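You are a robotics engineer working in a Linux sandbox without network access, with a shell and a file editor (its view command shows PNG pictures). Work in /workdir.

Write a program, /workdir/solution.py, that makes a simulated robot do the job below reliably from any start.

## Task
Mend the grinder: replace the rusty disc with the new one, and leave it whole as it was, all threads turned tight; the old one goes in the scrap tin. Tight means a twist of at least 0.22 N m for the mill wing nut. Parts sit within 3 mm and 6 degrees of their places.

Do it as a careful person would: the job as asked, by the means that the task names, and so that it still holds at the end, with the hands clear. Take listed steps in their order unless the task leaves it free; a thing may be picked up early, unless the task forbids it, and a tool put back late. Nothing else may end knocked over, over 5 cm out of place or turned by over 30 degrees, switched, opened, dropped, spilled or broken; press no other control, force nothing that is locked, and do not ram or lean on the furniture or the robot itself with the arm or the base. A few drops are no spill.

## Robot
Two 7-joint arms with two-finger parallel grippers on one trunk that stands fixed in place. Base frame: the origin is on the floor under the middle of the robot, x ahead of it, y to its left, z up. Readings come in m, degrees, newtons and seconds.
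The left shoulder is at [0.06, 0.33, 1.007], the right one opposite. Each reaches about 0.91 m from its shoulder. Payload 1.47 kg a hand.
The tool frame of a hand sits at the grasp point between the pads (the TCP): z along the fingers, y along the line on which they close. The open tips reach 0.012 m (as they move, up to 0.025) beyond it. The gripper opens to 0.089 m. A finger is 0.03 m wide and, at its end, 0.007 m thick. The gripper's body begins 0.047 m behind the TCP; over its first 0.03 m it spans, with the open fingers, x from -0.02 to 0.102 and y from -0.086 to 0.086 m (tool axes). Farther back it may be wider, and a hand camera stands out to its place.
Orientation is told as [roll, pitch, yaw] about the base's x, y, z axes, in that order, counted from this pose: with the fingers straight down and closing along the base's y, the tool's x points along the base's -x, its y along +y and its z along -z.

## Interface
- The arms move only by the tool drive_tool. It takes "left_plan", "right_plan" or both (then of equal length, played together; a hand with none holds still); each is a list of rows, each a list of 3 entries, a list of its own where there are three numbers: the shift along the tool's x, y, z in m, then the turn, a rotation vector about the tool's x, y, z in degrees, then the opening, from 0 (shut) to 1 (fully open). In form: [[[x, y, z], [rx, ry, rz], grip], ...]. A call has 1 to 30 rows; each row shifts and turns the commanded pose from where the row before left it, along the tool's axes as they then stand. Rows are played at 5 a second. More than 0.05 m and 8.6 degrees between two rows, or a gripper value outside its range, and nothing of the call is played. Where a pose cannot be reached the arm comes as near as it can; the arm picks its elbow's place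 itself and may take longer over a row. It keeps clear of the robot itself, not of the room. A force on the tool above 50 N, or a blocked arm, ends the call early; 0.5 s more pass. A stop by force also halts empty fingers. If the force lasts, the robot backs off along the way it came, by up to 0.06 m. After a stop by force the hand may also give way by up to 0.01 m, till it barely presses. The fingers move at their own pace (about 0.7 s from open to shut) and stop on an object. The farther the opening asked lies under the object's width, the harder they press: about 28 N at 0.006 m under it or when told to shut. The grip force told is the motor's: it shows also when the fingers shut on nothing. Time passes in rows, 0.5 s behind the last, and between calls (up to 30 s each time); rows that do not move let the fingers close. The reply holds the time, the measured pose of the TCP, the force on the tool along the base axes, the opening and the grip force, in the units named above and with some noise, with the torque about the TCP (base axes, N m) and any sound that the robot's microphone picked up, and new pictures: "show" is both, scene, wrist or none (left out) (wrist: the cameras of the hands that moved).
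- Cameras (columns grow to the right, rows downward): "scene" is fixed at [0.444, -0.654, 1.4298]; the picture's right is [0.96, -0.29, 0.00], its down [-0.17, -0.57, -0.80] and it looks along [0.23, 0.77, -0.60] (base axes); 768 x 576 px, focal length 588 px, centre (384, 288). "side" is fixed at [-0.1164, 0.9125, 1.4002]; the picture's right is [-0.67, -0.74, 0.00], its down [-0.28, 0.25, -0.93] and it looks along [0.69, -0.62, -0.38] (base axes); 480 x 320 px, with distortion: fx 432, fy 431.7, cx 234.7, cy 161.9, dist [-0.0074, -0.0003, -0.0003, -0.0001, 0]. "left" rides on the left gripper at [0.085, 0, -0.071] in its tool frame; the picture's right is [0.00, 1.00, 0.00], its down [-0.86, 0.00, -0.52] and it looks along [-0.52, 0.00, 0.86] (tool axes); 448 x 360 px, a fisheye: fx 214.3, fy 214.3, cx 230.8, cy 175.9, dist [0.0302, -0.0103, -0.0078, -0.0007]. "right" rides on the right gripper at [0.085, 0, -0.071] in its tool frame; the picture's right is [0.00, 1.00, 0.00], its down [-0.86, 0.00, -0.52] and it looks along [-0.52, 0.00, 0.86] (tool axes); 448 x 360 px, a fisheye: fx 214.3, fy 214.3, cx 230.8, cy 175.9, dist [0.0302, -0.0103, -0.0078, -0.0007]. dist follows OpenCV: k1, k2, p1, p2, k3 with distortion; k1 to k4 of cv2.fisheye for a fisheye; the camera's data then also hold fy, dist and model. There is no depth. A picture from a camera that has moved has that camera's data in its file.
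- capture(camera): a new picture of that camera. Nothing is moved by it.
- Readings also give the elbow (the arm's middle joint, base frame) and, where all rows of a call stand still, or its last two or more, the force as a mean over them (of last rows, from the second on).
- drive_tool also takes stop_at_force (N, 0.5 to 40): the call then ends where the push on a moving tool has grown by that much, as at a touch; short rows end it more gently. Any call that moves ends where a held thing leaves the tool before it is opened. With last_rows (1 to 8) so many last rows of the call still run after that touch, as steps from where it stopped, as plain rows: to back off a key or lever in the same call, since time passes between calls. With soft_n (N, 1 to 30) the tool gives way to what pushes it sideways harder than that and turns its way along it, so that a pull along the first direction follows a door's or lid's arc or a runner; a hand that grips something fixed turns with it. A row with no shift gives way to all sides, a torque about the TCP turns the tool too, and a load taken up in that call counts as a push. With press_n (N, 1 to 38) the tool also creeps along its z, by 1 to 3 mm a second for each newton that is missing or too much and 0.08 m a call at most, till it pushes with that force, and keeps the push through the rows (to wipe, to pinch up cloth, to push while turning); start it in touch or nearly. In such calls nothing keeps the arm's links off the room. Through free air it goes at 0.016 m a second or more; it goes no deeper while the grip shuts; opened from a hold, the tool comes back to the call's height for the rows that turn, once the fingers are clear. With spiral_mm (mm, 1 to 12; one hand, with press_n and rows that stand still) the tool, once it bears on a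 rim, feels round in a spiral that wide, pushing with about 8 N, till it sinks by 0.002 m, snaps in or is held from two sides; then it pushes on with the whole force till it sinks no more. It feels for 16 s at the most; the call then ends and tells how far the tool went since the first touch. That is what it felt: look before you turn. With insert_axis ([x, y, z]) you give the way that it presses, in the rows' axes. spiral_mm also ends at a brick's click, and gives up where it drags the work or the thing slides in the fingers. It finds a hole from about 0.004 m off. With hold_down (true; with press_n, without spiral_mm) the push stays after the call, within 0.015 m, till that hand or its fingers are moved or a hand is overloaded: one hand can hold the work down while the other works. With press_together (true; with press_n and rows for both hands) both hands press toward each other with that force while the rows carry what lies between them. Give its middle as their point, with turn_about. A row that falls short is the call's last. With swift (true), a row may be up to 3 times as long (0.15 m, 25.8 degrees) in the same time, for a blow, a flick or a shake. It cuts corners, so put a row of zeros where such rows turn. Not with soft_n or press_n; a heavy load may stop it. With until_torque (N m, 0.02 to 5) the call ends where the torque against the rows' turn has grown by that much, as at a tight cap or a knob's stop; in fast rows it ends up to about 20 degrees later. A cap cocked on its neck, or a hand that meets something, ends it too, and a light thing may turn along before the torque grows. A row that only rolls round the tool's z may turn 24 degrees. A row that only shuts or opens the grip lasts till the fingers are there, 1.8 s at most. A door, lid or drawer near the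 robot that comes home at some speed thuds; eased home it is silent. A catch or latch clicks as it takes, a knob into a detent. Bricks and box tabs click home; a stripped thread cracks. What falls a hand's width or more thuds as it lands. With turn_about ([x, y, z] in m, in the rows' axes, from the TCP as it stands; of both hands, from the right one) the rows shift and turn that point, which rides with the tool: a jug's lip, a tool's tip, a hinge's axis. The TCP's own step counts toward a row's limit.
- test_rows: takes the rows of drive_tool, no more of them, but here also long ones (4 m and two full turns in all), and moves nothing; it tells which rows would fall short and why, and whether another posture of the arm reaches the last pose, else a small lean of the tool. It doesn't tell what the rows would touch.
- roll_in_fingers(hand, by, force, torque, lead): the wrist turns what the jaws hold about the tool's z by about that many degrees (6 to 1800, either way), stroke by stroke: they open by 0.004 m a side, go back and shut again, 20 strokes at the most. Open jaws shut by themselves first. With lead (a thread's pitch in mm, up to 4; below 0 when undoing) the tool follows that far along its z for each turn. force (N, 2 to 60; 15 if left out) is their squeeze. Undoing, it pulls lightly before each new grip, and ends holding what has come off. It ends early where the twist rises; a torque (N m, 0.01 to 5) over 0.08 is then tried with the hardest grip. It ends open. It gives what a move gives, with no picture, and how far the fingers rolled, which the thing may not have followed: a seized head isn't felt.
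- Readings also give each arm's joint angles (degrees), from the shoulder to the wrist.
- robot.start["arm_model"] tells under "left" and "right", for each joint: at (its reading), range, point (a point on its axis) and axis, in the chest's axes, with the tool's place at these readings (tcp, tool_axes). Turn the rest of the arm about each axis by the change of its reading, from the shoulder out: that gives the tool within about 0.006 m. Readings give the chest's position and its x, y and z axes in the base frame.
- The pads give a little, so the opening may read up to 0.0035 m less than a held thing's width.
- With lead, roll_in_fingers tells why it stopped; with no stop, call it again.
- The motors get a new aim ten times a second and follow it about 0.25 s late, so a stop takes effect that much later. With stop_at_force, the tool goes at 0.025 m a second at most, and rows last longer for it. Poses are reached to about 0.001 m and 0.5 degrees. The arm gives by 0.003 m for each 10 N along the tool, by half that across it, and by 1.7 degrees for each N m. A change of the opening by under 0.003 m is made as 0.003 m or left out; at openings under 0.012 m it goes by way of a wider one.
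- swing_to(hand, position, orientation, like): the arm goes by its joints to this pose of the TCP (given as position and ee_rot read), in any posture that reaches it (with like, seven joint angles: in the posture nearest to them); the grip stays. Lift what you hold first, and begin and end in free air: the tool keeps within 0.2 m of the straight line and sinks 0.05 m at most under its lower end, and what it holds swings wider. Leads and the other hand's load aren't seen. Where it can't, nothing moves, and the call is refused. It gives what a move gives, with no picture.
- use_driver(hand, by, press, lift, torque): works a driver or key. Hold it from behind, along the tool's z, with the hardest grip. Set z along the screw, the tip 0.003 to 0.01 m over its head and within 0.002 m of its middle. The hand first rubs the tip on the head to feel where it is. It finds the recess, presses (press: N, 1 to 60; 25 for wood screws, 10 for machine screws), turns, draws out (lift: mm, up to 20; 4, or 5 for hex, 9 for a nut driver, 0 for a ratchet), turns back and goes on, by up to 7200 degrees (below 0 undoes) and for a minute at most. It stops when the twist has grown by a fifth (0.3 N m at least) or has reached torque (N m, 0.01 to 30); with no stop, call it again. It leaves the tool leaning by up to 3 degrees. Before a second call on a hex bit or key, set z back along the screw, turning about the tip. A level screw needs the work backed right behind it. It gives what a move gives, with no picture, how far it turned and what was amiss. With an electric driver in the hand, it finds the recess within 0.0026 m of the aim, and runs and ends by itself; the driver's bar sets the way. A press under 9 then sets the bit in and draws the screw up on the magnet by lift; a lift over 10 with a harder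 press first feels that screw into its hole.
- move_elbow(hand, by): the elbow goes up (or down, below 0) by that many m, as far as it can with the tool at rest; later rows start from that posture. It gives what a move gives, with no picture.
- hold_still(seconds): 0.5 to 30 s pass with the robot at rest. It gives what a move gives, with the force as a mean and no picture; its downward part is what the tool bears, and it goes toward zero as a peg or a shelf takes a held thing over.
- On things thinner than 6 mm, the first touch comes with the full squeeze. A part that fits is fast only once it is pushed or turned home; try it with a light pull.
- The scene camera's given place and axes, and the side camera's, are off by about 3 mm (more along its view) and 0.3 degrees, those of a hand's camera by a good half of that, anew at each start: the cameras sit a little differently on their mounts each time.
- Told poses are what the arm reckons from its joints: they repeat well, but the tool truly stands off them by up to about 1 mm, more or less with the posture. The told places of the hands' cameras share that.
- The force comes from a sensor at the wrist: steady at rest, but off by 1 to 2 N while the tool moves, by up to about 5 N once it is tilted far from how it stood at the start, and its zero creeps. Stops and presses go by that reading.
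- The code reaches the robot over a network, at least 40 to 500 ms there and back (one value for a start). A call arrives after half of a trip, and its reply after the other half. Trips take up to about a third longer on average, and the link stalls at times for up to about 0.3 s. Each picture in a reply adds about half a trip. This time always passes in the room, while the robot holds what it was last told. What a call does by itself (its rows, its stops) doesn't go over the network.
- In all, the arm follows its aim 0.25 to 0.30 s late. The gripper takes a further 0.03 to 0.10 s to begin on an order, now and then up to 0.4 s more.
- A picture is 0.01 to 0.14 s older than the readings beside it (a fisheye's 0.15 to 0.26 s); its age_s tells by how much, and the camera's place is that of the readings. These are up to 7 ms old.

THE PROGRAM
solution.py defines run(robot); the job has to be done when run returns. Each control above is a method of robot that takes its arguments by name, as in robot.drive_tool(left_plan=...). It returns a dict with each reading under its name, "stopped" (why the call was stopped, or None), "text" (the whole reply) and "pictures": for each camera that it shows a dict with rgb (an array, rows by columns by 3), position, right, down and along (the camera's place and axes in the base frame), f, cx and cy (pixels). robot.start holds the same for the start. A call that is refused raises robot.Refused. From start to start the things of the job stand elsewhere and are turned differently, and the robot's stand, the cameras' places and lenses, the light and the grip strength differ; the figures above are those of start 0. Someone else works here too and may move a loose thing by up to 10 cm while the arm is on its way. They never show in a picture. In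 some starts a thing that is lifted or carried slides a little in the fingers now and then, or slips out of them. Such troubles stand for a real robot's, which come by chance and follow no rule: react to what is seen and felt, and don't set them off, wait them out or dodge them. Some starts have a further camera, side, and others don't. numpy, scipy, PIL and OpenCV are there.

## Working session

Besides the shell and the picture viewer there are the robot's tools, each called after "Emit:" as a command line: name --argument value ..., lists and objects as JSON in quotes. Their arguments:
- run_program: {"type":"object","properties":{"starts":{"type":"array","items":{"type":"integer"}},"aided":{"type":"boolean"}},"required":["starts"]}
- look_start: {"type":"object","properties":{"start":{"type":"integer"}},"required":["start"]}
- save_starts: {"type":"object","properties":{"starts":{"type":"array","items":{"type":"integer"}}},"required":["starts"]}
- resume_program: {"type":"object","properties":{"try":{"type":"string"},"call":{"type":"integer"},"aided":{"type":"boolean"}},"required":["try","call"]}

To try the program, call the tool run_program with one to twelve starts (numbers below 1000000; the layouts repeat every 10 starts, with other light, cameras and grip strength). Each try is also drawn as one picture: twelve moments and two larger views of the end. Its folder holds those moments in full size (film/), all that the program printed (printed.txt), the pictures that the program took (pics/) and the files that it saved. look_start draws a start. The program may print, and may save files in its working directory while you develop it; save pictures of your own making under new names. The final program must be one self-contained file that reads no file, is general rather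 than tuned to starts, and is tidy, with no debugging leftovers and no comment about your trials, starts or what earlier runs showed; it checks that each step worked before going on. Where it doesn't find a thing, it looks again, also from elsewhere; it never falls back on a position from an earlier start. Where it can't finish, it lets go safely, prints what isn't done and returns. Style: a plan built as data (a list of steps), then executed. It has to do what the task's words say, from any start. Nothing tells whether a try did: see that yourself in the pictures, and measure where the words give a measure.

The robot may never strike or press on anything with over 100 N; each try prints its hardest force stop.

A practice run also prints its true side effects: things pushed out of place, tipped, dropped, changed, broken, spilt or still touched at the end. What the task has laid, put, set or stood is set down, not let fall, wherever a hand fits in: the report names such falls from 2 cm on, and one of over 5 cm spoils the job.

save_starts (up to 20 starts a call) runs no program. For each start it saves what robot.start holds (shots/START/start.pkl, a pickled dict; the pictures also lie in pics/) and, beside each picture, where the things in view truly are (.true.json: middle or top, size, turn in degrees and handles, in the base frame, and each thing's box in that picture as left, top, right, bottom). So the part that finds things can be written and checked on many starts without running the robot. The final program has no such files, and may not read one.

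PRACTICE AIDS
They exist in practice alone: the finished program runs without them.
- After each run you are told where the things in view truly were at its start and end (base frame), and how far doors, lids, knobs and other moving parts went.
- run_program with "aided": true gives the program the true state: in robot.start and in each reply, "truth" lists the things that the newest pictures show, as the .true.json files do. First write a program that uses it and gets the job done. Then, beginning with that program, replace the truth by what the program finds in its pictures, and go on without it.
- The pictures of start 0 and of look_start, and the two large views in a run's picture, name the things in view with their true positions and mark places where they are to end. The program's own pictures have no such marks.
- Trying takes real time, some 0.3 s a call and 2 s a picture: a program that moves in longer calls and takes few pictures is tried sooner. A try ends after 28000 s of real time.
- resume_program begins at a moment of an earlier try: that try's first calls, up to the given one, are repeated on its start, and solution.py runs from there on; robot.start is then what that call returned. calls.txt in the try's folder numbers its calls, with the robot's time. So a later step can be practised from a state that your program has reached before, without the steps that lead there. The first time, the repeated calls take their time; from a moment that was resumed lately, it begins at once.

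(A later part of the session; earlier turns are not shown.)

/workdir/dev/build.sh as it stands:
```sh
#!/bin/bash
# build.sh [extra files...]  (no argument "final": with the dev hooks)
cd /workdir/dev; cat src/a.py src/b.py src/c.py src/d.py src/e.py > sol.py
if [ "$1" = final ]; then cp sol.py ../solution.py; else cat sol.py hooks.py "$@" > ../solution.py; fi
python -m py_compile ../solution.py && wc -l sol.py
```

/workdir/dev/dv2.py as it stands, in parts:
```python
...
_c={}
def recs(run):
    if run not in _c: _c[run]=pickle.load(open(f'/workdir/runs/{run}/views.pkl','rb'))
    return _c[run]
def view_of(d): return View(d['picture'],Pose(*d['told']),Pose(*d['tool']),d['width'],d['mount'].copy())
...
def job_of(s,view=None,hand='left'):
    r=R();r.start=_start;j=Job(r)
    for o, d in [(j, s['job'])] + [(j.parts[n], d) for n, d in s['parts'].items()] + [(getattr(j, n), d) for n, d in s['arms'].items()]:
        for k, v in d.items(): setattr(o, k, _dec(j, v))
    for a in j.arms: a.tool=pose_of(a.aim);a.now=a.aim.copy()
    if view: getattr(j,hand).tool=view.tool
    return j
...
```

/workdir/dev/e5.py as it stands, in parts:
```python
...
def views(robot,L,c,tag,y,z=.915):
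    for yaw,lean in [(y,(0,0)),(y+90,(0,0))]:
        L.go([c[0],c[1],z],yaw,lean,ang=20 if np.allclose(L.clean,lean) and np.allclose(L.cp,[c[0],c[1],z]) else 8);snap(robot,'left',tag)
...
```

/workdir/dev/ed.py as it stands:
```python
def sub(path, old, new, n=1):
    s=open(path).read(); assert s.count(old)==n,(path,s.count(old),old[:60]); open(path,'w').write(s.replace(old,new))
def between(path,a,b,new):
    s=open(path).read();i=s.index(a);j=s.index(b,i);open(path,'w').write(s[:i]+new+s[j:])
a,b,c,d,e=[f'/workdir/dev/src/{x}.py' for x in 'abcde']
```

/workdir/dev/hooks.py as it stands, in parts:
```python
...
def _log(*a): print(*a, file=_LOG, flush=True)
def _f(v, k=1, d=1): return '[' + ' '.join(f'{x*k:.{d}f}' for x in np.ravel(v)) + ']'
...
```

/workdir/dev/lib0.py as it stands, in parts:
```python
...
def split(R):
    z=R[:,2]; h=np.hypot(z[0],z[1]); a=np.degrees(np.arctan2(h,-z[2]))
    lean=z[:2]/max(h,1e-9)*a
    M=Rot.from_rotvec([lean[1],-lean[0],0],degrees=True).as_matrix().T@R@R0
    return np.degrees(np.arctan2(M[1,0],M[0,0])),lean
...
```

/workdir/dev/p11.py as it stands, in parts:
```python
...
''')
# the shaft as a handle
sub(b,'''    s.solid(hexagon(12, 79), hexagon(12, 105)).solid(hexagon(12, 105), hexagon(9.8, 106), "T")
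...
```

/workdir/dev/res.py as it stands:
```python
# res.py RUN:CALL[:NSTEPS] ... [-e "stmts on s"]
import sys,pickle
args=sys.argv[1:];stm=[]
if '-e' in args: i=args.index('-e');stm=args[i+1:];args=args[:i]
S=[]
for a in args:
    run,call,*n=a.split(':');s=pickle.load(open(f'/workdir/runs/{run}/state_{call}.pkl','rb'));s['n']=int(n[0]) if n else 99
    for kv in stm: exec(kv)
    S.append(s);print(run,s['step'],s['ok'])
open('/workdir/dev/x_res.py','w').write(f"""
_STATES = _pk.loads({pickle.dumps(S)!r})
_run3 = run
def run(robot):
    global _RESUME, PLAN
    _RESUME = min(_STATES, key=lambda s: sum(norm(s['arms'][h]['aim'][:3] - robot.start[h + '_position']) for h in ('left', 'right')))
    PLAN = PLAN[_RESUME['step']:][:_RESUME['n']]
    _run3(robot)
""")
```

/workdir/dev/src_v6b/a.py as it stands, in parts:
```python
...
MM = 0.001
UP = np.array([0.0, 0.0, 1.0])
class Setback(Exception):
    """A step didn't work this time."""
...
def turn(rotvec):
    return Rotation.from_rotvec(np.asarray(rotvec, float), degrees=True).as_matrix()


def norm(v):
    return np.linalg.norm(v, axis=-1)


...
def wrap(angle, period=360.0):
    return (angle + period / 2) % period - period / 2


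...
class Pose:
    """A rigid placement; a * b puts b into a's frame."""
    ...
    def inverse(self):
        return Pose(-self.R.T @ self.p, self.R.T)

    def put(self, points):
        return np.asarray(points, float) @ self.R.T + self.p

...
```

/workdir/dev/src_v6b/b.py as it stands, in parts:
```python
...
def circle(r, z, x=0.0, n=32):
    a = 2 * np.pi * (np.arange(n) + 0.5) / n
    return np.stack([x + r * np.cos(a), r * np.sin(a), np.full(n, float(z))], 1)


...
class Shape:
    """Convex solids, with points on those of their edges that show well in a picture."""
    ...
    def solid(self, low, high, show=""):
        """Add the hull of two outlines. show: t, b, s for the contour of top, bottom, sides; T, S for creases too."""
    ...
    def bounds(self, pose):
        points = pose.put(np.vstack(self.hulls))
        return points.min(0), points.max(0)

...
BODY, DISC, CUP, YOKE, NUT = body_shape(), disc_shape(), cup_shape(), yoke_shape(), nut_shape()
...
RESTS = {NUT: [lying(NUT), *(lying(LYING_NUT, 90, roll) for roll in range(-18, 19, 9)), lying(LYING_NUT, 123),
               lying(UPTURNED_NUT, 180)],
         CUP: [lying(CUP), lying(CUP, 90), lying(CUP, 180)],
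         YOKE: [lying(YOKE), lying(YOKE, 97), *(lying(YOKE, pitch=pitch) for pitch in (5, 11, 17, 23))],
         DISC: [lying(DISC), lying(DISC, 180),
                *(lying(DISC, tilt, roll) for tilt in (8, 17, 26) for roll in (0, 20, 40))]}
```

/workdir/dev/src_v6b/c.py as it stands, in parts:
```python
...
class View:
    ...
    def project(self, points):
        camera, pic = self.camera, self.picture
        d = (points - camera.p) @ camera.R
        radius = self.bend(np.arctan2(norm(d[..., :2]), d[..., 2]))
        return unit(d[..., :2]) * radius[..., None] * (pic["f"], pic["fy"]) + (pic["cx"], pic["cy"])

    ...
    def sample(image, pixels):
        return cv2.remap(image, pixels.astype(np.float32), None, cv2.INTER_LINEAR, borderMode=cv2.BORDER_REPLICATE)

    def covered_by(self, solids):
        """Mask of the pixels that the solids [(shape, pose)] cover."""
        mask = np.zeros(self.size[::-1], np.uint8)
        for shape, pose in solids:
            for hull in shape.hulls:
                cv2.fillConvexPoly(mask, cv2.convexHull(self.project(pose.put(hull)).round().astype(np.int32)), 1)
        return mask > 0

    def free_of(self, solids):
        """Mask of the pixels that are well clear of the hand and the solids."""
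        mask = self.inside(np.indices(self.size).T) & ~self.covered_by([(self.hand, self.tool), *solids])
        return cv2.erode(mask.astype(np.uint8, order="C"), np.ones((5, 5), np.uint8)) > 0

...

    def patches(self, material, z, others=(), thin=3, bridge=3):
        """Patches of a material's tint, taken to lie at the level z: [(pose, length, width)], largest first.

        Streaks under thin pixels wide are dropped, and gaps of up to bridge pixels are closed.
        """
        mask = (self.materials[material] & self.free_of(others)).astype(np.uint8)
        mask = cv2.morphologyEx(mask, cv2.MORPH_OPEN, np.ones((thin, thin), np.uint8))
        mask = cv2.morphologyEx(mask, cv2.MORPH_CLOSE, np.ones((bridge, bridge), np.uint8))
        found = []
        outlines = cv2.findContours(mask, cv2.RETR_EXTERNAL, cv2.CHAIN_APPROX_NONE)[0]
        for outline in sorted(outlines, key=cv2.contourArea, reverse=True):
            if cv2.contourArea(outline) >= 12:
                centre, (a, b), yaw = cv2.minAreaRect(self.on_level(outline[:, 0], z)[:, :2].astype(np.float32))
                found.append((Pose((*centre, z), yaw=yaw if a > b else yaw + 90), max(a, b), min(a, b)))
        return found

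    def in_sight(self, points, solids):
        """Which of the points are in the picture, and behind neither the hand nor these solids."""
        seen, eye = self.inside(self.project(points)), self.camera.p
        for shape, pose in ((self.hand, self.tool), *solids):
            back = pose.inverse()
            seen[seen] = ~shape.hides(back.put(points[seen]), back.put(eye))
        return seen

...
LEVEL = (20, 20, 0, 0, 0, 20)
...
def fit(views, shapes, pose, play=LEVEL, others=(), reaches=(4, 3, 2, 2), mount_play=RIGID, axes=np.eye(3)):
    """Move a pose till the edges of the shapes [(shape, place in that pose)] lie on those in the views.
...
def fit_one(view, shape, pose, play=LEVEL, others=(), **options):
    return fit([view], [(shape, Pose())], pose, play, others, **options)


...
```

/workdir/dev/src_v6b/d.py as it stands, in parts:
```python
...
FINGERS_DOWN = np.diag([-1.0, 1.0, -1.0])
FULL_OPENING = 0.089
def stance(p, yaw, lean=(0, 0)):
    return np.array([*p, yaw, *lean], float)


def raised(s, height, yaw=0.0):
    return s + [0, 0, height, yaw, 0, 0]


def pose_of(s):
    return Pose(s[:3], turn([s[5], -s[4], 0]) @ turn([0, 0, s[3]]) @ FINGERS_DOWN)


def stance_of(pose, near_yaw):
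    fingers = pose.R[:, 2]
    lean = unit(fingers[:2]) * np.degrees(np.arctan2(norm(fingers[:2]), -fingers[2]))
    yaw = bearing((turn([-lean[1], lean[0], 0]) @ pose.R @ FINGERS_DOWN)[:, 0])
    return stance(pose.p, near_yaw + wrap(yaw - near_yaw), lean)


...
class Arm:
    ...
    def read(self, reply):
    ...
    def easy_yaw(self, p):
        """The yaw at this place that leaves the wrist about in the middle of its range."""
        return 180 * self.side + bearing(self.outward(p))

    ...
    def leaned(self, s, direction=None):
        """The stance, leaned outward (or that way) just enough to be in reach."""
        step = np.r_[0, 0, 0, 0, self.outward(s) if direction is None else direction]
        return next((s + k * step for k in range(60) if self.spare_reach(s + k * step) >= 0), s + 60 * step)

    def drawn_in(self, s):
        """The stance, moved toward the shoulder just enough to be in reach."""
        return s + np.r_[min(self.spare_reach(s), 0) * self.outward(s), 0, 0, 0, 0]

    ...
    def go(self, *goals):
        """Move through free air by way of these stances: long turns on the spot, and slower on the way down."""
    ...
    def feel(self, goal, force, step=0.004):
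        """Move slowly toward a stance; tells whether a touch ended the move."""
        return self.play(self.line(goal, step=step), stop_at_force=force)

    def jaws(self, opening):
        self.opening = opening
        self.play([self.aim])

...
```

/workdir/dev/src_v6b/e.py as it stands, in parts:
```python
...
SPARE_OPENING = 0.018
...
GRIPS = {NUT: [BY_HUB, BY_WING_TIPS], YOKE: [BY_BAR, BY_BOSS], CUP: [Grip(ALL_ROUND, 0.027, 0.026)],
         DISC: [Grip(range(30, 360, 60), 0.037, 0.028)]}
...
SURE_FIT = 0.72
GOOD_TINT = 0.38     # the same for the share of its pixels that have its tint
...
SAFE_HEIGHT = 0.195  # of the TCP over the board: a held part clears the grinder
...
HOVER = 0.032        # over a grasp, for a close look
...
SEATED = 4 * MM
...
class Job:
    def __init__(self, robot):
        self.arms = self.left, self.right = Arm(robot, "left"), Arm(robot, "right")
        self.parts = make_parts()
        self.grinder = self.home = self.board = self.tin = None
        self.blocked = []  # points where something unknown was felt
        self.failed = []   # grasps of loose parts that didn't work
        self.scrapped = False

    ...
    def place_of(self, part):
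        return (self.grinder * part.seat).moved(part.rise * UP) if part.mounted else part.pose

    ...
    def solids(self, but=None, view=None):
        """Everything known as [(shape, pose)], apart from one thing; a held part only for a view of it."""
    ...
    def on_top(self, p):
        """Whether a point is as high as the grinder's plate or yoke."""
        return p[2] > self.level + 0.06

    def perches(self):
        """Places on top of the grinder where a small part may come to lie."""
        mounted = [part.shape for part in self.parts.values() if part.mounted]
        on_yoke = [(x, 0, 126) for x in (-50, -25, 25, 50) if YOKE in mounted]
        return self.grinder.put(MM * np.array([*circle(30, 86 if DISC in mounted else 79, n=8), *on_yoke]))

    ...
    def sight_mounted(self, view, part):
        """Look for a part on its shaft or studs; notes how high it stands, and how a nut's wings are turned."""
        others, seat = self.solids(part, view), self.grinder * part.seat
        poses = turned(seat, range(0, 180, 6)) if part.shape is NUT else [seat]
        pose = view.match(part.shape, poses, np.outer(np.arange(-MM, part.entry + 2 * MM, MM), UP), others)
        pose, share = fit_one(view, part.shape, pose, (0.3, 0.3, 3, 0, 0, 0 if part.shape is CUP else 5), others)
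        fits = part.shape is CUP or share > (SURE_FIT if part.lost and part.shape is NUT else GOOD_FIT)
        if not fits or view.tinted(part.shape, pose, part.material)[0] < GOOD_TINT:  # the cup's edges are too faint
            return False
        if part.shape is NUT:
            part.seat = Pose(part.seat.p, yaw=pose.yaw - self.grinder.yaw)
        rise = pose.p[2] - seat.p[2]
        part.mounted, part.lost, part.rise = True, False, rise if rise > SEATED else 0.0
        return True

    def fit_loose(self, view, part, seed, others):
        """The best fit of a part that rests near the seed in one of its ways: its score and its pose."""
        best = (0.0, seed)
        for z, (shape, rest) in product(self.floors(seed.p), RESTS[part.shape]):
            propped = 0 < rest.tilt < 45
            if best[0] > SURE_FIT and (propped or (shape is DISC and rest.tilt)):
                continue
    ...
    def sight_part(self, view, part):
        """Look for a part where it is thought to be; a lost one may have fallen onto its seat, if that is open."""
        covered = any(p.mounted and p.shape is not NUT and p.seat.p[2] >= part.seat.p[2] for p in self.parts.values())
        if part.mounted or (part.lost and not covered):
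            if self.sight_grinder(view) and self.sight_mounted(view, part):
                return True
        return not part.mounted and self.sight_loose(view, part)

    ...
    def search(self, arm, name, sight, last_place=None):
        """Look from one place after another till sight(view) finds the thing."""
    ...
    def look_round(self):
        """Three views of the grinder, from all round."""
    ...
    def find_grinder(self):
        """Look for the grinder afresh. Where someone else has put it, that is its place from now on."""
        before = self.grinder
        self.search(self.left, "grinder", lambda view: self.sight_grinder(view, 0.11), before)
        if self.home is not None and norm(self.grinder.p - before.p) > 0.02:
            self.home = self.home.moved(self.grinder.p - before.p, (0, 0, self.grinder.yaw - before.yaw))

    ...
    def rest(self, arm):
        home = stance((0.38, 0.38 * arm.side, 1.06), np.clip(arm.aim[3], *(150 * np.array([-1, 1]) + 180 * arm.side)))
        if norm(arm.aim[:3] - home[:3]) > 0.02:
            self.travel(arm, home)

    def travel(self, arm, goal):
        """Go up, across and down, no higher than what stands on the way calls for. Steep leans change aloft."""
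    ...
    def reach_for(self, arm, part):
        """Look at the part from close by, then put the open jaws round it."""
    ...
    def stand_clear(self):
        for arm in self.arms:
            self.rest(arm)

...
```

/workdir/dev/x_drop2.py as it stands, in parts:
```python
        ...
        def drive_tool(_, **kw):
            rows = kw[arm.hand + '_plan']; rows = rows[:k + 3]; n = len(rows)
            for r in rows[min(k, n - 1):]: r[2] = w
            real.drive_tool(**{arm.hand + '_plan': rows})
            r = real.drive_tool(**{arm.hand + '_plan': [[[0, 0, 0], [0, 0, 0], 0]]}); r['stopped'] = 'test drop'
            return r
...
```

```bash
cd /workdir/dev; python - <<'E'
s=open('p11.py').read()
i=s.index('# the shaft as a handle')
s=s[:i]+r"""
between(e,'''    def slide_grinder(self''','''        arm.jaws(0)
        arm.feel(arm.drawn_in(start''','''    def reach_for_shaft(self):
        self.find_grinder()
        arm, p = self.left, self.grinder.p + 0.112 * UP
        easy = arm.easy_yaw(p)
        goal, arm.opening = arm.leaned(stance(p, easy + wrap(self.grinder.yaw + 30 - easy, 60))), 0.03
        self.travel(arm, arm.drawn_in(raised(goal, HOVER)))
        if arm.feel(goal, 4):
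            raise Setback("the fingers met something beside the shaft")
        return goal

    def slide_grinder(self, shift, angle=0.0):
        \"\"\"Take the whole grinder by its yoke, its disc or its bare shaft, and slide it over the board.\"\"\"
        arm, handles = self.left, [part for part in self.parts.values() if part.mounted and part.shape in (YOKE, DISC)]
        start = self.reach_for(arm, handles[0]).stance if handles else self.reach_for_shaft()
''')
# large parts caught on the grinder
sub(c,'''PROPPED = (20, 20, 3, 5, 5, 20)
''','''PROPPED = (20, 20, 3, 5, 5, 20)
ANY_WAY = (10, 10, 10, 10, 10, 10)
''')
sub(c,'''def turned(pose, angles):''','''def fit_outline(views, shape, material, start, others):
    \"\"\"A rough pose, at any angle and some way from the start, in which a shape fills its tint in all views.

    Scatters a swarm of poses, keeps the best of them and scatters these, less widely each time.
    \"\"\"
    rng, count, middle = np.random.default_rng(round(start.tilt)), 600, shape.points.mean(0)
    points, evidence = shape.points[::2] - middle, []
    surroundings = Shape().solid(circle(110, -30), circle(110, 30)), Pose(start.p)
    for view in views:
        tinted = cv2.morphologyEx(view.materials[material].astype(np.uint8), cv2.MORPH_OPEN, np.ones((5, 5), np.uint8))
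        outside = cv2.distanceTransform((view.free_of([]) > tinted).astype(np.uint8), cv2.DIST_L2, 3)
        outline = np.argwhere((tinted > cv2.erode(tinted, None)) & view.covered_by([surroundings])
                              & view.free_of(others if material == "steel" else []))[:, ::-1]
        evidence.append((view, outside, outline[::1 + len(outline) // 50]))
    p, R = start.p, Rotation.from_rotvec(rng.uniform(0, 2 * np.pi, (count, 1)) * UP) * Rotation.from_matrix(start.R)
    for spread in np.geomspace(1, 0.03, 20):
        p = p + 0.025 * spread * rng.normal(size=(count, 3))
        R = Rotation.from_rotvec(0.3 * spread * rng.normal(size=(count, 3))) * R
        cost, limit = 0, 6 + 40 * spread
        for view, outside, outline in evidence:
            pixels = view.project(points @ R.inv().as_matrix() + p[:, None])
            cost += np.minimum(view.sample(outside, pixels), limit).mean(1)
            cost += sum(np.minimum(norm(pixels - pixel).min(1), limit) for pixel in outline) / 50
        best = np.repeat(np.argsort(cost)[:count // 20], 20)
        p, R = p[best], R[best]
    return Pose(p[0], R[0].as_matrix()) * Pose(-middle)


def turned(pose, angles):''')
between(e,'''    def sight_perched(self''','''    def sight_part(self''','''    def guesses_on_top(self, views, part, others):
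        \"\"\"How a part may lie on the grinder, as (shape, pose): a small one rests level, a large one at any angle.\"\"\"
        if part.shape in (NUT, CUP):
            for view, p in product(views, self.perches()):
                score, pose = self.fit_loose(view, part, Pose(p), others)
                if score > GOOD_FIT:
                    yield min(RESTS[part.shape], key=lambda rest: abs(rest[1].tilt - pose.tilt))[0], pose
            return
        for tilt in (0, 45, 90) if part.shape is YOKE else (0, 15, 30):
            start = Pose(self.grinder.p + 0.11 * UP, turn([tilt, 0, 0]))
            pose = fit_outline(views, part.shape, part.material, start, others)
            yield from ((part.shape, pose * Pose(yaw=yaw)) for yaw in ((0, 20, 40) if part.shape is DISC else (0,)))

    def sight_perched(self, views, part):
        \"\"\"Look for a part on top of the grinder. There is much there that looks like it, so all views have to agree.\"\"\"
        others, small, found = self.solids(part), part.shape in (NUT, CUP), [(0.0, None)]
        options = (LEVEL, others) if small else (ANY_WAY, others, (8, 6, 4, 3, 2, 2))
        for shape, guess in self.guesses_on_top(views, part, others):
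            pose, share = fit(views, [(shape, Pose())], guess, *options)
            if small or (share > SURE_FIT and pose.tilt < 120 and shape.bounds(pose)[0][2] > self.level + 0.06):
                found.append((share, pose))
        share, pose = max(found, key=itemgetter(0))
        if share > GOOD_FIT:
            part.pose, part.lost = pose, False
        return share > GOOD_FIT

''')
sub(e,'''        size = np.ptp(part.shape.points, axis=0)
''','''        if part.shape in (DISC, YOKE) and part.pose and self.on_top(part.pose.p) and not part.lost:
            return fit_one(view, part.shape, part.pose, (1, 1, 1, 1, 1, 1), others)[1] > GOOD_FIT
        size = np.ptp(part.shape.points, axis=0)
''')
sub(e,'''            if not (part.shape in (NUT, CUP) and self.sight_perched(self.look_round(), part)):''','''            if not self.sight_perched(self.look_round(), part):''')
sub(e,'''        if arm.feel(raised(arm.aim, 0.005 + max(part.entry - part.rise, 0) * mounted), 10):''','''        lift = max(part.entry - part.rise, 0) if mounted else part.entry * self.on_top(part.pose.p)
        if arm.feel(raised(arm.aim, 0.005 + lift), 10):''')
# turning the new disc over
sub(e,'''            raise Setback(f"the {part.name} is upside down, and too wide to be turned over")
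''','''            self.turn_over(part)
            return self.insert(part, depth)
''')
sub(e,'''    def insert(self, part, depth):''','''    def turn_over(self, disc):
        \"\"\"Hold an upturned disc out sideways by its rim, and let the right hand take it by its hub.\"\"\"
        giver, taker, grip = self.left, self.right, GRIPS[DISC][0]
        self.stand_clear()
        giver.go(HANDOVER)
        disc.pose, taker.opening = giver.tool * giver.held, grip.width + SPARE_OPENING
        goal = min((stance_of(disc.pose * Pose(grip.z * UP, turn([0, 0, yaw]) @ FINGERS_DOWN), -180)
                    for yaw in grip.yaws), key=lambda s: abs(s[3] + 180))
        apart = np.r_[0.06 * disc.pose.R[:, 2], 0, 0, 0]
        taker.go(goal + apart)
        taker.feel(goal, 4)
        taker.jaws(0)
        passed = abs(taker.width - grip.width) < 0.003
        if passed:
            giver.load, taker.load, taker.held = None, disc, pose_of(goal).inverse() * disc.pose
        (giver if passed else taker).jaws(FULL_OPENING)
        giver.go(HANDOVER - apart)
        self.stand_clear()
        if not passed:
            raise Setback(f"the right hand missed the {disc.name}")
        disc.pose = taker.tool * taker.held

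    def insert(self, part, depth):''')
sub(e,'''GOOD_FIT = 0.55 ''','''HANDOVER = stance((0.42, 0.02, 1.06), 180, (0, -90))
GOOD_FIT = 0.55 ''')
"""
open('p11.py','w').write(s.replace('\\"','"'))
E
python p11.py && cat > x_top.py <<'E'

# ---- top test: let the disc or the yoke fall from over the grinder, again and again
_rng = None; _count = [0]; _N = 7; _busy = [False]
_travel = Job.travel
def _travel2(s, arm, goal):
    global _rng
    if _rng is None: _rng = np.random.default_rng(int(abs(s.left.tool_in_camera.p[0] * 1e9 + s.left.aim[:3].sum() * 1e7)) % 2**31 + 11)
    part = arm.load
    if not part or part.shape not in (DISC, YOKE) or arm is s.right or _count[0] >= _N or part.fallen: return _travel(s, arm, goal)
    _count[0] += 1
    a = _rng.uniform(0, 6.28); r = _rng.uniform(3, 32 if part.shape is DISC else 22)
    p = s.grinder.p + MM * np.array([r * np.cos(a), r * np.sin(a), 0])
    _travel(s, arm, arm.drawn_in(stance(np.r_[p[:2], s.level + SAFE_HEIGHT], arm.easy_yaw(p) + _rng.uniform(-60, 90))))
    real = arm.robot; z = [[0, 0, 0], [0, 0, 0]]
    real.drive_tool(**{arm.hand + '_plan': [[*z, (arm.width + .012) / FULL_OPENING]] * 3})
    try: arm.jaws(0)
    finally:
        real.capture(camera='scene'); name = part.name.split()[0]
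        _log('DROP', part.name, 'r', round(r), [(_f(s.grinder.inverse().put(t['centre']), 1000, 0), t['yaw'], t.get('tilt')) for t in _S['truth'] if name in t['name']])
    raise Setback('test')
Job.travel = _travel2
ATTEMPTS = 12
E
./build.sh; for s in 130 132 133 138; do grep "^===" ../runs/033_start$s/log.txt | grep -i "yoke\|disc" | tr '\n' ' '; echo; done; grep "^===" ../runs/033_start13[57]/log.txt | tail -30 | grep -i "disc"; ls ../runs/033_start135/state*
```

```text
1683 sol.py
=== find the grinder, the new disc and the scrap tin (t=0, call 0) === take off the yoke (t=295, call 163) === take off the rusty disc (t=340, call 189) === take off the rusty disc (t=360, call 202) === put on the new disc (t=384, call 215) === put on the yoke (t=427, call 241) === put the rusty disc in the scrap tin (t=813, call 466) 
=== find the grinder, the new disc and the scrap tin (t=0, call 0) === take off the yoke (t=343, call 175) === take off the rusty disc (t=390, call 201) === take off the rusty disc (t=410, call 214) === put on the new disc (t=436, call 227) === put on the yoke (t=500, call 254) === put the rusty disc in the scrap tin (t=870, call 449) 
=== find the grinder, the new disc and the scrap tin (t=0, call 0) === take off the yoke (t=321, call 169) === take off the rusty disc (t=383, call 208) === put on the new disc (t=406, call 221) === put on the new disc (t=445, call 234) === put on the yoke (t=515, call 260) === put on the yoke (t=534, call 273) === put the rusty disc in the scrap tin (t=900, call 459) 
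=== find the grinder, the new disc and the scrap tin (t=0, call 0) === take off the yoke (t=414, call 207) === take off the rusty disc (t=476, call 243) === put on the new disc (t=499, call 256) === put on the new disc (t=544, call 273) === put on the yoke (t=615, call 301) === put on the yoke (t=634, call 314) === put the rusty disc in the scrap tin (t=984, call 492) 
../runs/033_start135/log.txt:=== take off the rusty disc (t=368, call 210)
../runs/033_start135/log.txt:=== put on the new disc (t=393, call 223)
../runs/033_start135/log.txt:=== put on the new disc (t=416, call 236)
../runs/033_start135/log.txt:=== put on the new disc (t=440, call 247)
../runs/033_start135/log.txt:=== put on the new disc (t=444, call 248)
../runs/033_start135/log.txt:=== put on the new disc (t=445, call 249)
../runs/033_start137/log.txt:=== find the grinder, the new disc and the scrap tin (t=0, call 0)
../runs/033_start137/log.txt:=== take off the rusty disc (t=321, call 183)
../runs/033_start137/log.txt:=== take off the rusty disc (t=341, call 196)
../runs/033_start137/log.txt:=== put on the new disc (t=369, call 209)
../runs/033_start137/log.txt:=== put the rusty disc in the scrap tin (t=758, call 424)
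../runs/033_start137/log.txt:=== put the rusty disc in the scrap tin (t=770, call 429)
../runs/033_start137/log.txt:=== put the rusty disc in the scrap tin (t=774, call 433)
../runs/033_start137/log.txt:=== put the rusty disc in the scrap tin (t=779, call 437)
../runs/033_start137/log.txt:=== put the rusty disc in the scrap tin (t=784, call 441)
../runs/033_start135/state_106.pkl
../runs/033_start135/state_12.pkl
../runs/033_start135/state_171.pkl
../runs/033_start135/state_184.pkl
../runs/033_start135/state_193.pkl
../runs/033_start135/state_210.pkl
../runs/033_start135/state_22.pkl
../runs/033_start135/state_223.pkl
../runs/033_start135/state_232.pkl
../runs/033_start135/state_243.pkl
../runs/033_start135/state_247.pkl
../runs/033_start135/state_248.pkl
../runs/033_start135/state_249.pkl
../runs/033_start135/state_3.pkl
../runs/033_start135/state_83.pkl
```

```bash
cd /workdir/dev; ls ../runs/033_start134/state* ../runs/033_start136/state* ../runs/033_start139/state* ../runs/033_start131/state* | sed 's/.*start//;s/.pkl//;s/.state_/:/' | tr '\n' ' '; for s in 131 134 136 139; do grep -A1 "^DROP" -B1 ../runs/033_start$s/log.txt | tail -3 | head -1 | cut -c1-30; done; python res.py 033_start135:243:1 033_start137:424:1 && ./build.sh x_res.py
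```

```text
131:12 131:153 131:162 131:3 131:77 134:100 134:16 134:188 134:197 134:214 134:223 134:240 134:249 134:6 136:12 136:153 136:166 136:179 136:188 136:3 136:79 139:12 139:135 139:205 139:214 139:22 139:3 139:81 161 300s l drive_tool<play<go 
248 519s l drive_tool<play<go 
187 350s l drive_tool<play<go 
213 428s l drive_tool<play<go 
033_start135 9 False
033_start137 14 True
1683 sol.py
```

Emit:
resume_program --try "033_start135" --call 243 --aided true

```text
start 135: the program ran to its end; ended at 440 s after 5 calls; force stops 0; side effects: none; picture: runs/034_start135/film.png
truly, at the start (base frame, m): spare corn grinder middle [0.726, 0.387, 0.801], turned -76.0 degrees; fixed grinding ring middle [0.743, 0.392, 0.804], turned -76.0 degrees; new disc middle [0.584, 0.177, 0.74], turned -142.0 degrees; brass thrust cup middle [0.743, 0.392, 0.838], turned -76.0 degrees; red mill yoke middle [0.743, 0.392, 0.865], turned -76.0 degrees; mill wing nut middle [0.727, 0.456, 0.867], turned -76.0 degrees; mill wing nut middle [0.759, 0.328, 0.867], turned -76.0 degrees; rusty disc middle [0.743, 0.392, 0.819], turned -76.0 degrees; scrap tin top [0.712, 0.009, 0.734], turned -94.0 degrees
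truly, at the end (base frame, m): spare corn grinder middle [0.716, 0.387, 0.801], turned -76.0 degrees; fixed grinding ring middle [0.734, 0.392, 0.804], turned -76.0 degrees; new disc middle [0.718, 0.293, 0.74], turned 12.0 degrees; brass thrust cup middle [0.655, 0.721, 0.738], turned -7.0 degrees; red mill yoke middle [0.684, 0.581, 0.747], turned -8.0 degrees; mill wing nut middle [0.711, 0.627, 0.741], turned -93.0 degrees; mill wing nut middle [0.624, 0.5, 0.741], turned 17.0 degrees; rusty disc middle [0.706, 0.01, 0.744], turned -116.0 degrees; scrap tin top [0.712, 0.009, 0.734], turned -94.0 degrees; mill board middle [0.717, 0.354, 0.725], turned -94.0 degrees; corn mill leaflet middle [1.055, 0.327, 0.853], turned -85.0 degrees; scrap tin middle [0.712, 0.009, 0.741], turned -94.0 degrees; lolly board middle [0.867, 0.293, 0.548], turned -90.0 degrees; lolly stand middle [0.889, 0.283, 0.553], turned -90.0 degrees
The grinder is mended and the rusty disc lies in the scrap tin.
```

```bash
cd /workdir/dev; cat ../runs/034_start135/printed.txt; cut -c1-200 ../runs/034_start135/log.txt | grep -v "share 0.[0-6]" | head -40
```

```text
The grinder is mended and the rusty disc lies in the scrap tin.
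--- recover
1 437s l play<jaws<let_go n1 [712.4 359.6 925.5] y194 e[0.0 0.0 0.0][0.0 0.0 0.0] F[0.1 -0.5 0.1] T0.00 w18.0 j2 
2 438s l play<go<let_go n2 [712.1 359.4 957.9] y194 e[-0.3 -0.2 0.4][0.0 0.0 0.0] F[0.2 -0.5 -0.1] T0.00 w18.0 j1 
3 440s l play<go<travel n5 [712.3 359.0 926.1] y183 e[0.2 -0.7 -0.2][0.0 -0.3 -0.1] F[0.3 -0.7 0.3] T0.01 w18.0 j0 
4 LOOK 0 search<find_part<recover
    fit fit_one<sight_grinder<sight_part B [733.5 390.9 731.3] y-76.1 t0.0 share 0.84 moved [-0.1 -0.1 0.0] ERR [-0.5 -1.1 1.8] y-0.1 t0
=== put on the new disc (t=440, call 4)
5 LOOK 1 confirm_seated<put_on<run
    fit fit_one<sight_grinder<sight_part B [733.5 390.8 731.3] y-76.2 t0.0 share 0.85 moved [0.0 -0.1 0.0] ERR [-0.5 -1.2 1.8] y-0.2 t0
mount [ 0.23  1.77  0.5  -0.06  0.03 -0.03] real 6 sim 439.9
```

```bash
cd /workdir/dev; grep "fit" ../runs/034_start135/log.txt | cut -c1-200; echo; grep -h "sight_mounted.* D " ../runs/0[23]*/log.txt | sed 's/.*D \[\([0-9.]*\) [-0-9.]* \([0-9.]*\)\].*share \([0-9.]*\).*\(ERR.*\)/\3 \2 \4/' | awk '{print $1}' | sort | uniq -c | tr '\n' ' '
```

```text
    fit fit_one<sight_grinder<sight_part B [733.5 390.9 731.3] y-76.1 t0.0 share 0.84 moved [-0.1 -0.1 0.0] ERR [-0.5 -1.1 1.8] y-0.1 t0
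    fit fit_one<sight_mounted<sight_part D [733.6 390.9 804.5] y-74.8 t0.0 share 0.56 moved [0.1 0.0 -4.8] ERR [15.6 97.9 75.0] y-26.8 t180
    fit fit_one<sight_grinder<sight_part B [733.5 390.8 731.3] y-76.2 t0.0 share 0.85 moved [0.0 -0.1 0.0] ERR [-0.5 -1.2 1.8] y-0.2 t0
    fit fit_one<sight_mounted<sight_part D [733.6 390.8 804.4] y-74.9 t0.0 share 0.56 moved [0.1 0.0 -4.9] ERR [15.6 97.8 74.9] y-26.9 t180

      1 0.18       1 0.19       1 0.20       1 0.22       2 0.24       1 0.25       4 0.26       4 0.27       2 0.28       3 0.30       3 0.32       5 0.33      11 0.34       9 0.35       8 0.36       7 0.37       8 0.38       5 0.39       1 0.40       2 0.41       3 0.43       5 0.44       7 0.45       7 0.46       9 0.47       8 0.48       2 0.49       4 0.50      10 0.51       9 0.52       8 0.53       5 0.54       5 0.55       3 0.56       5 0.57       4 0.58       1 0.61       2 0.64       1 0.66       2 0.67       2 0.68       6 0.69       6 0.70       5 0.71       1 0.72       3 0.74       3 0.75       3 0.76       4 0.77       3 0.78       1 0.79       1 0.81 
```

```bash
cd /workdir/dev; cat > t39.py <<'E'
import glob,re,numpy as np,collections
rows=collections.defaultdict(list)
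for f in sorted(glob.glob('../runs/0[123]*/log.txt')):
    if f<'../runs/019': continue
    gz=None
    for x in open(f):
        m=re.search(r'sight_grinder.* B \[\S+ \S+ (\S+)\]',x)
        if m: gz=float(m[1])
        m=re.search(r'sight_mounted\S* (\w) \[\S+ \S+ (\S+)\] .*share (\S+) .*ERR \[(\S+) (\S+) (\S+)\]',x)
        if m and gz:
            seat=dict(D=79,C=100,Y=118,N=126)[m[1]];err=np.array([float(m[k]) for k in (4,5,6)])
            rows[m[1],np.linalg.norm(err)<7].append((float(m[3]),float(m[2])-gz-seat,f[8:20]))
for k,v in sorted(rows.items()):
    a=np.array([r[:2] for r in v]);print(k,len(a),'share',np.percentile(a[:,0],[0,5,25,50,75,95,100]).round(2),'rise',np.percentile(a[:,1],[0,5,25,50,75,95,100]).round(1))
for k in 'DY':
  print(k,'false',sorted([(s,round(r,1),f) for s,r,f in rows[k,False] if s>.52])[::-1][:14])
  print(k,'true',sorted([(s,round(r,1),f) for s,r,f in rows[k,True]])[:30])
E
python t39.py
```

```text
('C', np.False_) 210 share [0.   0.   0.01 0.14 0.3  0.63 0.69] rise [-2.6 -2.3 -1.  -0.9  5.9  7.3  8.8]
('C', np.True_) 49 share [0.47 0.61 0.79 0.84 0.86 0.91 1.  ] rise [-1.6 -1.5 -0.9 -0.6  0.   1.2  1.6]
('D', np.False_) 147 share [0.22 0.31 0.36 0.46 0.52 0.57 0.58] rise [-5.9 -5.6 -4.7 -1.3  0.1  8.1 29.1]
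('D', np.True_) 72 share [0.18 0.25 0.34 0.69 0.74 0.78 0.81] rise [-2.  -0.7 -0.1  0.2 17.2 21.6 23.7]
('N', np.False_) 380 share [0.   0.   0.28 0.36 0.43 0.54 0.85] rise [-4.  -2.5 -1.   0.6  3.9 11.1 19.4]
('N', np.True_) 147 share [0.68 0.8  0.87 0.91 0.94 0.97 0.97] rise [-1.1 -0.6  0.1  0.7  7.5  8.   8.5]
('Y', np.False_) 46 share [0.12 0.14 0.21 0.27 0.3  0.34 0.41] rise [-3.2 -2.5  5.3 12.2 15.3 17.8 26.8]
('Y', np.True_) 137 share [0.16 0.32 0.89 0.94 0.96 0.99 1.  ] rise [-2.9 -2.  -0.2  0.1  0.4  1.2  2.7]
D false [(0.58, -4.4, '020_start86/'), (0.58, -4.6, '020_start86/'), (0.58, -4.7, '020_start86/'), (0.58, -4.9, '020_start86/'), (0.57, 0.1, '020_start86/'), (0.57, -4.6, '020_start86/'), (0.57, -5.0, '020_start86/'), (0.57, -5.3, '024_start86/'), (0.56, -5.1, '020_start86/'), (0.56, -5.8, '034_start135'), (0.56, -5.9, '034_start135'), (0.55, 0.1, '020_start86/'), (0.55, -0.1, '020_start86/'), (0.55, -1.7, '020_start86/')]
D true [(0.18, 18.8, '033_start134'), (0.19, 18.2, '033_start134'), (0.2, 18.6, '033_start134'), (0.24, 16.9, '033_start134'), (0.26, 16.7, '033_start134'), (0.26, 21.3, '033_start134'), (0.26, 23.7, '033_start134'), (0.27, 22.1, '033_start134'), (0.27, 22.8, '033_start134'), (0.28, 16.6, '033_start134'), (0.28, 17.0, '033_start134'), (0.3, 16.6, '033_start134'), (0.32, 19.6, '033_start134'), (0.33, 19.8, '033_start134'), (0.33, 20.9, '033_start134'), (0.33, 21.0, '033_start134'), (0.34, 15.2, '033_start134'), (0.34, 21.6, '033_start134'), (0.34, 21.7, '033_start134'), (0.37, 20.6, '033_start134'), (0.38, 17.7, '033_start134'), (0.38, 18.0, '033_start134'), (0.39, 17.9, '033_start134'), (0.39, 18.2, '033_start134'), (0.51, 0.0, '033_start139'), (0.57, -0.1, '033_start139'), (0.61, 0.3, '033_start130'), (0.64, -0.1, '022_start123'), (0.64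, -0.1, '033_start136'), (0.66, 0.1, '020_start90/')]
Y false []
Y true [(0.16, -1.2, '033_start139'), (0.19, -0.6, '033_start139'), (0.23, -1.1, '033_start139'), (0.28, 2.7, '033_start139'), (0.3, -1.9, '033_start139'), (0.3, 0.3, '033_start139'), (0.31, 2.7, '033_start139'), (0.32, -2.4, '033_start139'), (0.32, -1.4, '033_start139'), (0.33, -2.3, '033_start139'), (0.35, -2.0, '033_start139'), (0.36, -2.3, '033_start139'), (0.36, -2.3, '033_start139'), (0.39, -2.9, '033_start139'), (0.39, -1.7, '033_start139'), (0.4, -2.0, '033_start139'), (0.4, -1.8, '033_start139'), (0.67, 2.0, '020_start81/'), (0.81, -2.3, '020_start85/'), (0.84, 1.2, '022_start120'), (0.85, -0.6, '033_start138'), (0.85, 1.0, '022_start129'), (0.86, 0.9, '019_start83/'), (0.86, 1.0, '020_start81/'), (0.87, 0.6, '022_start128'), (0.87, 0.6, '033_start134'), (0.87, 1.0, '022_start129'), (0.88, 0.0, '019_start84/'), (0.88, 0.8, '019_start82/'), (0.88, 0.9, '020_start85/')]
```

```bash
cd /workdir/dev; cat > t40.py <<'E'
from dv2 import *
import dv2,glob,os
out=[]
for f in sorted(glob.glob('../runs/0[23]*/views.pkl')):
    run=f.split('/')[2]
    for k,d in enumerate(recs(run)):
        fs=[x for x in d['fits'] if x[0]=='D' and 'sight_mounted' in x[5]]
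        if not fs or not d['truth']: continue
        s=d['state'];s['job'].setdefault('scrapped',False)
        v=view_of(d);j=job_of(s,v,d['hand']);pose=Pose(fs[0][2],fs[0][3])
        seat=j.grinder*Pose((0,0,.079))
        on=[t['name'] for t in d['truth'] if 'disc' in t['name'] and 'centre' in t and norm(seat.put([0,0,.0105])-t['centre'])<.006]
        pts=pose.put(circle(32,7,n=144)*MM);seen=v.in_sight(pts,[(DISC,pose),(BODY,j.grinder)]+[(p.shape,j.place_of(p)) for p in j.parts.values() if p.mounted and p.shape is not DISC])
        val=v.sample(v.colour,v.project(pts)[None])[0,:,0];ok=seen&np.roll(seen,1)
        rough=np.median(np.abs(val-np.roll(val,1))[ok]/val[ok]) if ok.any() else -1
        out.append((on[0] if on else 'none',rough,fs[0][4],ok.mean(),run,k))
    dv2._c.clear()
for key in ('new disc','rusty disc','none'):
    a=np.array([o[1:4] for o in out if o[0]==key]);print(key,len(a),'rough',np.percentile(a[:,0],[0,5,25,50,75,95,100]).round(3)*100,'seen',np.percentile(a[:,2],[0,5,50]))
print(sorted([(round(o[1]*100,1),round(o[2],2),round(o[3],2),o[4],o[5]) for o in out if o[0]=='none' and o[2]>.5])[:12])
E
python t40.py
```

```text
new disc 18 rough [0.8 0.9 1.  1.1 1.4 1.6 1.8] seen [0.97 0.98 1.  ]
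rusty disc 28 rough [1.1 1.1 1.3 1.9 2.2 3.  3.3] seen [0.83 0.84 1.  ]
none 171 rough [ 0.5  1.   8.8 13.9 19.3 32.1 40.8] seen [0.06 0.4  1.  ]
[(np.float32(5.0), 0.52, np.float64(0.74), '025_start120', 0), (np.float32(5.7), 0.53, np.float64(0.85), '033_start132', 19), (np.float32(8.0), 0.54, np.float64(0.38), '020_start86', 94), (np.float32(8.2), 0.51, np.float64(0.4), '020_start86', 100), (np.float32(8.5), 0.51, np.float64(0.41), '020_start86', 88), (np.float32(8.5), 0.52, np.float64(0.41), '020_start86', 142), (np.float32(8.7), 0.57, np.float64(0.41), '020_start86', 148), (np.float32(8.9), 0.51, np.float64(0.4), '020_start86', 70), (np.float32(8.9), 0.55, np.float64(0.4), '020_start86', 44), (np.float32(9.0), 0.54, np.float64(0.4), '020_start86', 112), (np.float32(9.1), 0.52, np.float64(0.4), '020_start86', 124), (np.float32(9.1), 0.53, np.float64(0.39), '020_start86', 76)]
```

```bash
cd /workdir/dev; cat > p12.py <<'E'
from ed import *
sub(c,'''    def patches(self, material''','''    def smooth(self, points, solids):
        """Whether the surface shows along this line of points, and hardly changes its brightness from one to the next."""
        points = points[self.in_sight(points, solids)]
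        if len(points) < 40:
            return False
        brightness = self.sample(self.colour, self.project(points)[None])[0, :, 0]
        return np.median(np.abs(np.diff(np.log(brightness)))) < 0.033

    def patches(self, material''')
sub(e,'''        fits = part.shape is CUP or share > (SURE_FIT if part.lost and part.shape is NUT else GOOD_FIT)
        if not fits or view.tinted(part.shape, pose, part.material)[0] < GOOD_TINT:  # the cup's edges are too faint
            return False
        if part.shape is NUT:
            part.seat = Pose(part.seat.p, yaw=pose.yaw - self.grinder.yaw)
        rise = pose.p[2] - seat.p[2]
''','''        rise = pose.p[2] - seat.p[2]
        if share < (SURE_FIT if part.lost and part.shape is NUT else GOOD_FIT) and part.shape is not CUP:
            return False  # the cup's edges are too faint to go by
        if rise < -SEATED or view.tinted(part.shape, pose, part.material)[0] < GOOD_TINT:
            return False
        if part.name == "new disc" and not view.smooth(pose.put(circle(32, 7, n=144) * MM), others):
            return False  # the grooved plate under it has the same outline and tint
        if part.shape is NUT:
            part.seat = Pose(part.seat.p, yaw=pose.yaw - self.grinder.yaw)
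''')
sub(e,'''shape.bounds(pose)[0][2] > self.level + 0.06):''','''pose.p[2] > self.level + 0.08):''')
E
python p12.py; ./build.sh x_res.py
```

```text
1694 sol.py
```

Emit:
resume_program --try "033_start135" --call 243 --aided true

```text
start 135: the program ran to its end; ended at 456 s after 16 calls; force stops 0; side effects: none; picture: runs/035_start135/film.png
truly, at the start (base frame, m): spare corn grinder middle [0.726, 0.387, 0.801], turned -76.0 degrees; fixed grinding ring middle [0.743, 0.392, 0.804], turned -76.0 degrees; new disc middle [0.584, 0.177, 0.74], turned -142.0 degrees; brass thrust cup middle [0.743, 0.392, 0.838], turned -76.0 degrees; red mill yoke middle [0.743, 0.392, 0.865], turned -76.0 degrees; mill wing nut middle [0.727, 0.456, 0.867], turned -76.0 degrees; mill wing nut middle [0.759, 0.328, 0.867], turned -76.0 degrees; rusty disc middle [0.743, 0.392, 0.819], turned -76.0 degrees; scrap tin top [0.712, 0.009, 0.734], turned -94.0 degrees
truly, at the end (base frame, m): spare corn grinder middle [0.716, 0.387, 0.801], turned -76.0 degrees; fixed grinding ring middle [0.734, 0.392, 0.804], turned -75.0 degrees; new disc middle [0.733, 0.391, 0.819], turned -16.0 degrees; brass thrust cup middle [0.655, 0.721, 0.738], turned -7.0 degrees; red mill yoke middle [0.684, 0.581, 0.747], turned -8.0 degrees; mill wing nut middle [0.711, 0.627, 0.741], turned -93.0 degrees; mill wing nut middle [0.624, 0.5, 0.741], turned 17.0 degrees; rusty disc middle [0.706, 0.01, 0.744], turned -116.0 degrees; scrap tin top [0.712, 0.009, 0.734], turned -94.0 degrees; mill board middle [0.717, 0.354, 0.725], turned -94.0 degrees; corn mill leaflet middle [1.055, 0.327, 0.853], turned -85.0 degrees; holed lolly plate middle [0.797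, 0.563, 0.542], turned -90.0 degrees; lolly stand middle [0.889, 0.283, 0.553], turned -90.0 degrees; lolly board middle [0.867, 0.293, 0.548], turned -90.0 degrees; scrap tin middle [0.712, 0.009, 0.741], turned -94.0 degrees
The grinder is mended and the rusty disc lies in the scrap tin.
```

```bash
cd /workdir/dev; cat ../runs/035_start135/printed.txt; cut -c1-220 ../runs/035_start135/log.txt | grep -v "share 0.[0-4]" | head -60; cat ../runs/035_start135/calls.txt | tail -22 | cut -c1-150
```

```text
The grinder is mended and the rusty disc lies in the scrap tin.
--- recover
1 438s l play<jaws<let_go n1 [734.3 390.8 885.9] y194 e[21.9 31.2 -39.6][-0.0 0.1 0.0] F[0.2 -0.5 0.1] T0.00 w45.6 j-2 
!!! recover Setback the left arm fell short of its aim
!!! recover the left arm fell short of its aim
=== put on the new disc (t=438, call 1)
2 440s l play<go<travel n6 [712.0 359.9 957.5] y194 e[-0.2 0.3 -0.3][0.0 0.1 -0.3] F[0.2 -0.4 0.2] T0.00 w45.6 j1 
3 LOOK 0 reach_for<pick<insert
    fit fit_one<sight_grinder<sight_part B [733.2 391.1 731.3] y-76.2 t0.0 share 0.78 moved [-0.4 0.1 0.0] ERR [-0.8 -0.9 1.8] y-0.2 t0
    fit fit_one<sight_mounted<sight_part D [733.1 390.9 809.5] y-76.8 t0.0 share 0.80 moved [-0.1 -0.2 0.2] ERR [0.1 -0.1 1.0] y2.2 t0
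4 442s l play<go<travel n7 [733.7 391.4 879.2] y194 e[0.5 0.3 -0.1][0.2 0.0 -0.1] F[0.6 -0.8 0.2] T0.00 w45.6 j-2 
5 LOOK 1 reach_for<pick<insert
    fit fit_one<sight_grinder<sight_part B [733.1 391.2 731.3] y-76.2 t0.0 share 0.82 moved [-0.1 0.1 0.0] ERR [-0.9 -0.8 1.8] y-0.2 t0
    fit fit_one<sight_mounted<sight_part D [733.2 390.9 809.5] y-79.0 t0.0 share 0.73 moved [0.0 -0.2 0.2] ERR [0.2 -0.1 1.0] y-0.0 t0
6 444s l play<go<reach_for n2 [733.6 391.3 872.4] y194 e[0.5 0.1 0.1][0.2 0.0 -0.1] F[0.4 -0.5 0.3] T0.00 w45.6 j-2 
7 446s l play<feel<reach_for n7 [733.3 391.6 847.0] y194 e[0.2 0.4 -0.3][0.2 0.0 -0.1] F[0.3 -0.6 0.3] T0.00 w45.6 j-2 
8 447s l play<jaws<take n1 [733.3 391.6 847.0] y194 e[0.2 0.4 -0.3][0.2 0.0 -0.1] F[-0.7 -0.8 0.9] T0.02 w28.0 j-2 
9 449s l play<feel<take n9 [733.1 391.4 879.1] y194 e[-0.0 0.2 -0.2][0.2 0.0 -0.1] F[0.1 -0.5 -2.6] T0.00 w28.0 j-2 
10 450s l play<go<travel n2 [734.0 391.4 886.0] y194 e[0.6 0.2 -0.0][0.2 0.0 0.0] F[0.3 -0.5 -2.4] T0.00 w28.0 j-2 
11 LOOK 2 insert<put_on<run
    fit fit_one<measure<sight_held D [734.1 390.7 848.8] y-76.0 t0.5 share 0.88 moved [-0.3 -0.4 -0.2] ERR [0.2 -0.3 1.3] y-0.0 t0
    fit fit_one<sight_grinder<insert B [733.8 391.2 731.3] y-76.1 t0.0 share 0.84 moved [0.6 0.0 0.0] ERR [-0.2 -0.8 1.8] y-1.1 t0
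12 451s l play<go<insert n2 [733.0 390.6 877.9] y194 e[-0.4 -0.0 -0.3][0.1 0.1 0.1] F[0.4 -0.4 -2.5] T0.01 w28.0 j-1 
13 454s l play<feel<insert n9 [733.3 391.1 847.3] y194 e[-0.1 0.5 4.1][0.1 -0.0 0.1] F[0.1 -0.3 -1.6] T-0.01 w28.0 j-1 stopped in row 9 (left hand): the force on the tool changed by as much as was asked; the commanded po
14 455s l play<jaws<let_go n1 [733.3 391.1 847.3] y194 e[0.0 0.0 0.0][0.0 0.0 0.0] F[0.2 -0.6 0.3] T0.00 w45.6 j-1 
15 456s l play<go<let_go n2 [733.5 391.3 879.3] y194 e[0.2 0.2 -0.0][-0.0 0.0 0.0] F[0.2 -0.6 -0.2] T0.00 w45.6 j-2 
16 LOOK 3 confirm_seated<put_on<run
    fit fit_one<sight_grinder<sight_part B [733.1 391.0 731.3] y-76.2 t0.0 share 0.82 moved [-0.7 -0.2 0.0] ERR [-0.9 -1.0 1.8] y-1.2 t0
    fit fit_one<sight_mounted<sight_part D [733.2 390.7 809.3] y-76.7 t0.0 share 0.73 moved [0.1 -0.3 -0.0] ERR [0.2 -0.3 0.8] y-0.7 t0
mount [ 0.23  1.77  0.5  -0.06  0.03 -0.03] real 41 sim 456.1
238 427.2 s capture
239 428.5 s drive_tool
240 430.5 s drive_tool
241 431.7 s drive_tool
242 432.6 s drive_tool
243 437.0 s drive_tool
244 438.0 s drive_tool
245 439.8 s drive_tool
246 439.9 s capture
247 442.1 s drive_tool
248 442.2 s capture
249 443.5 s drive_tool
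250 445.5 s drive_tool
251 446.6 s drive_tool
252 449.0 s drive_tool
253 450.0 s drive_tool
254 450.1 s capture
255 451.3 s drive_tool
256 453.8 s drive_tool
257 454.9 s drive_tool
258 456.1 s drive_tool
259 456.1 s capture
```

```bash
cd /workdir/dev; python res.py 033_start135:247:1 033_start137:424:1 && ./build.sh x_res.py
```

```text
033_start135 9 False
033_start137 14 True
1694 sol.py
```

Emit:
resume_program --try "033_start135" --call 247 --aided true

```text
start 135: the program ran to its end; ended at 507 s after 29 calls; force stops 0; side effects: none; picture: runs/036_start135/film.png
truly, at the start (base frame, m): spare corn grinder middle [0.726, 0.387, 0.801], turned -76.0 degrees; fixed grinding ring middle [0.743, 0.392, 0.804], turned -76.0 degrees; new disc middle [0.584, 0.177, 0.74], turned -142.0 degrees; brass thrust cup middle [0.743, 0.392, 0.838], turned -76.0 degrees; red mill yoke middle [0.743, 0.392, 0.865], turned -76.0 degrees; mill wing nut middle [0.727, 0.456, 0.867], turned -76.0 degrees; mill wing nut middle [0.759, 0.328, 0.867], turned -76.0 degrees; rusty disc middle [0.743, 0.392, 0.819], turned -76.0 degrees; scrap tin top [0.712, 0.009, 0.734], turned -94.0 degrees
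truly, at the end (base frame, m): spare corn grinder middle [0.727, 0.448, 0.801], turned -73.0 degrees; fixed grinding ring middle [0.743, 0.453, 0.804], turned -73.0 degrees; new disc middle [0.744, 0.453, 0.819], turned 47.0 degrees; brass thrust cup middle [0.655, 0.721, 0.738], turned -7.0 degrees; red mill yoke middle [0.684, 0.581, 0.747], turned -8.0 degrees; mill wing nut middle [0.711, 0.627, 0.741], turned -93.0 degrees; mill wing nut middle [0.624, 0.5, 0.741], turned 17.0 degrees; rusty disc middle [0.706, 0.01, 0.744], turned -116.0 degrees; scrap tin top [0.712, 0.009, 0.734], turned -94.0 degrees; mill board middle [0.717, 0.354, 0.725], turned -94.0 degrees; corn mill leaflet middle [1.055, 0.327, 0.853], turned -85.0 degrees; holed lolly plate middle [0.797, 0.563, 0.542], turned -90.0 degrees; lolly stand middle [0.889, 0.283, 0.553], turned -90.0 degrees; lolly board middle [0.867, 0.293, 0.548], turned -90.0 degrees
The grinder is mended and the rusty disc lies in the scrap tin.
```

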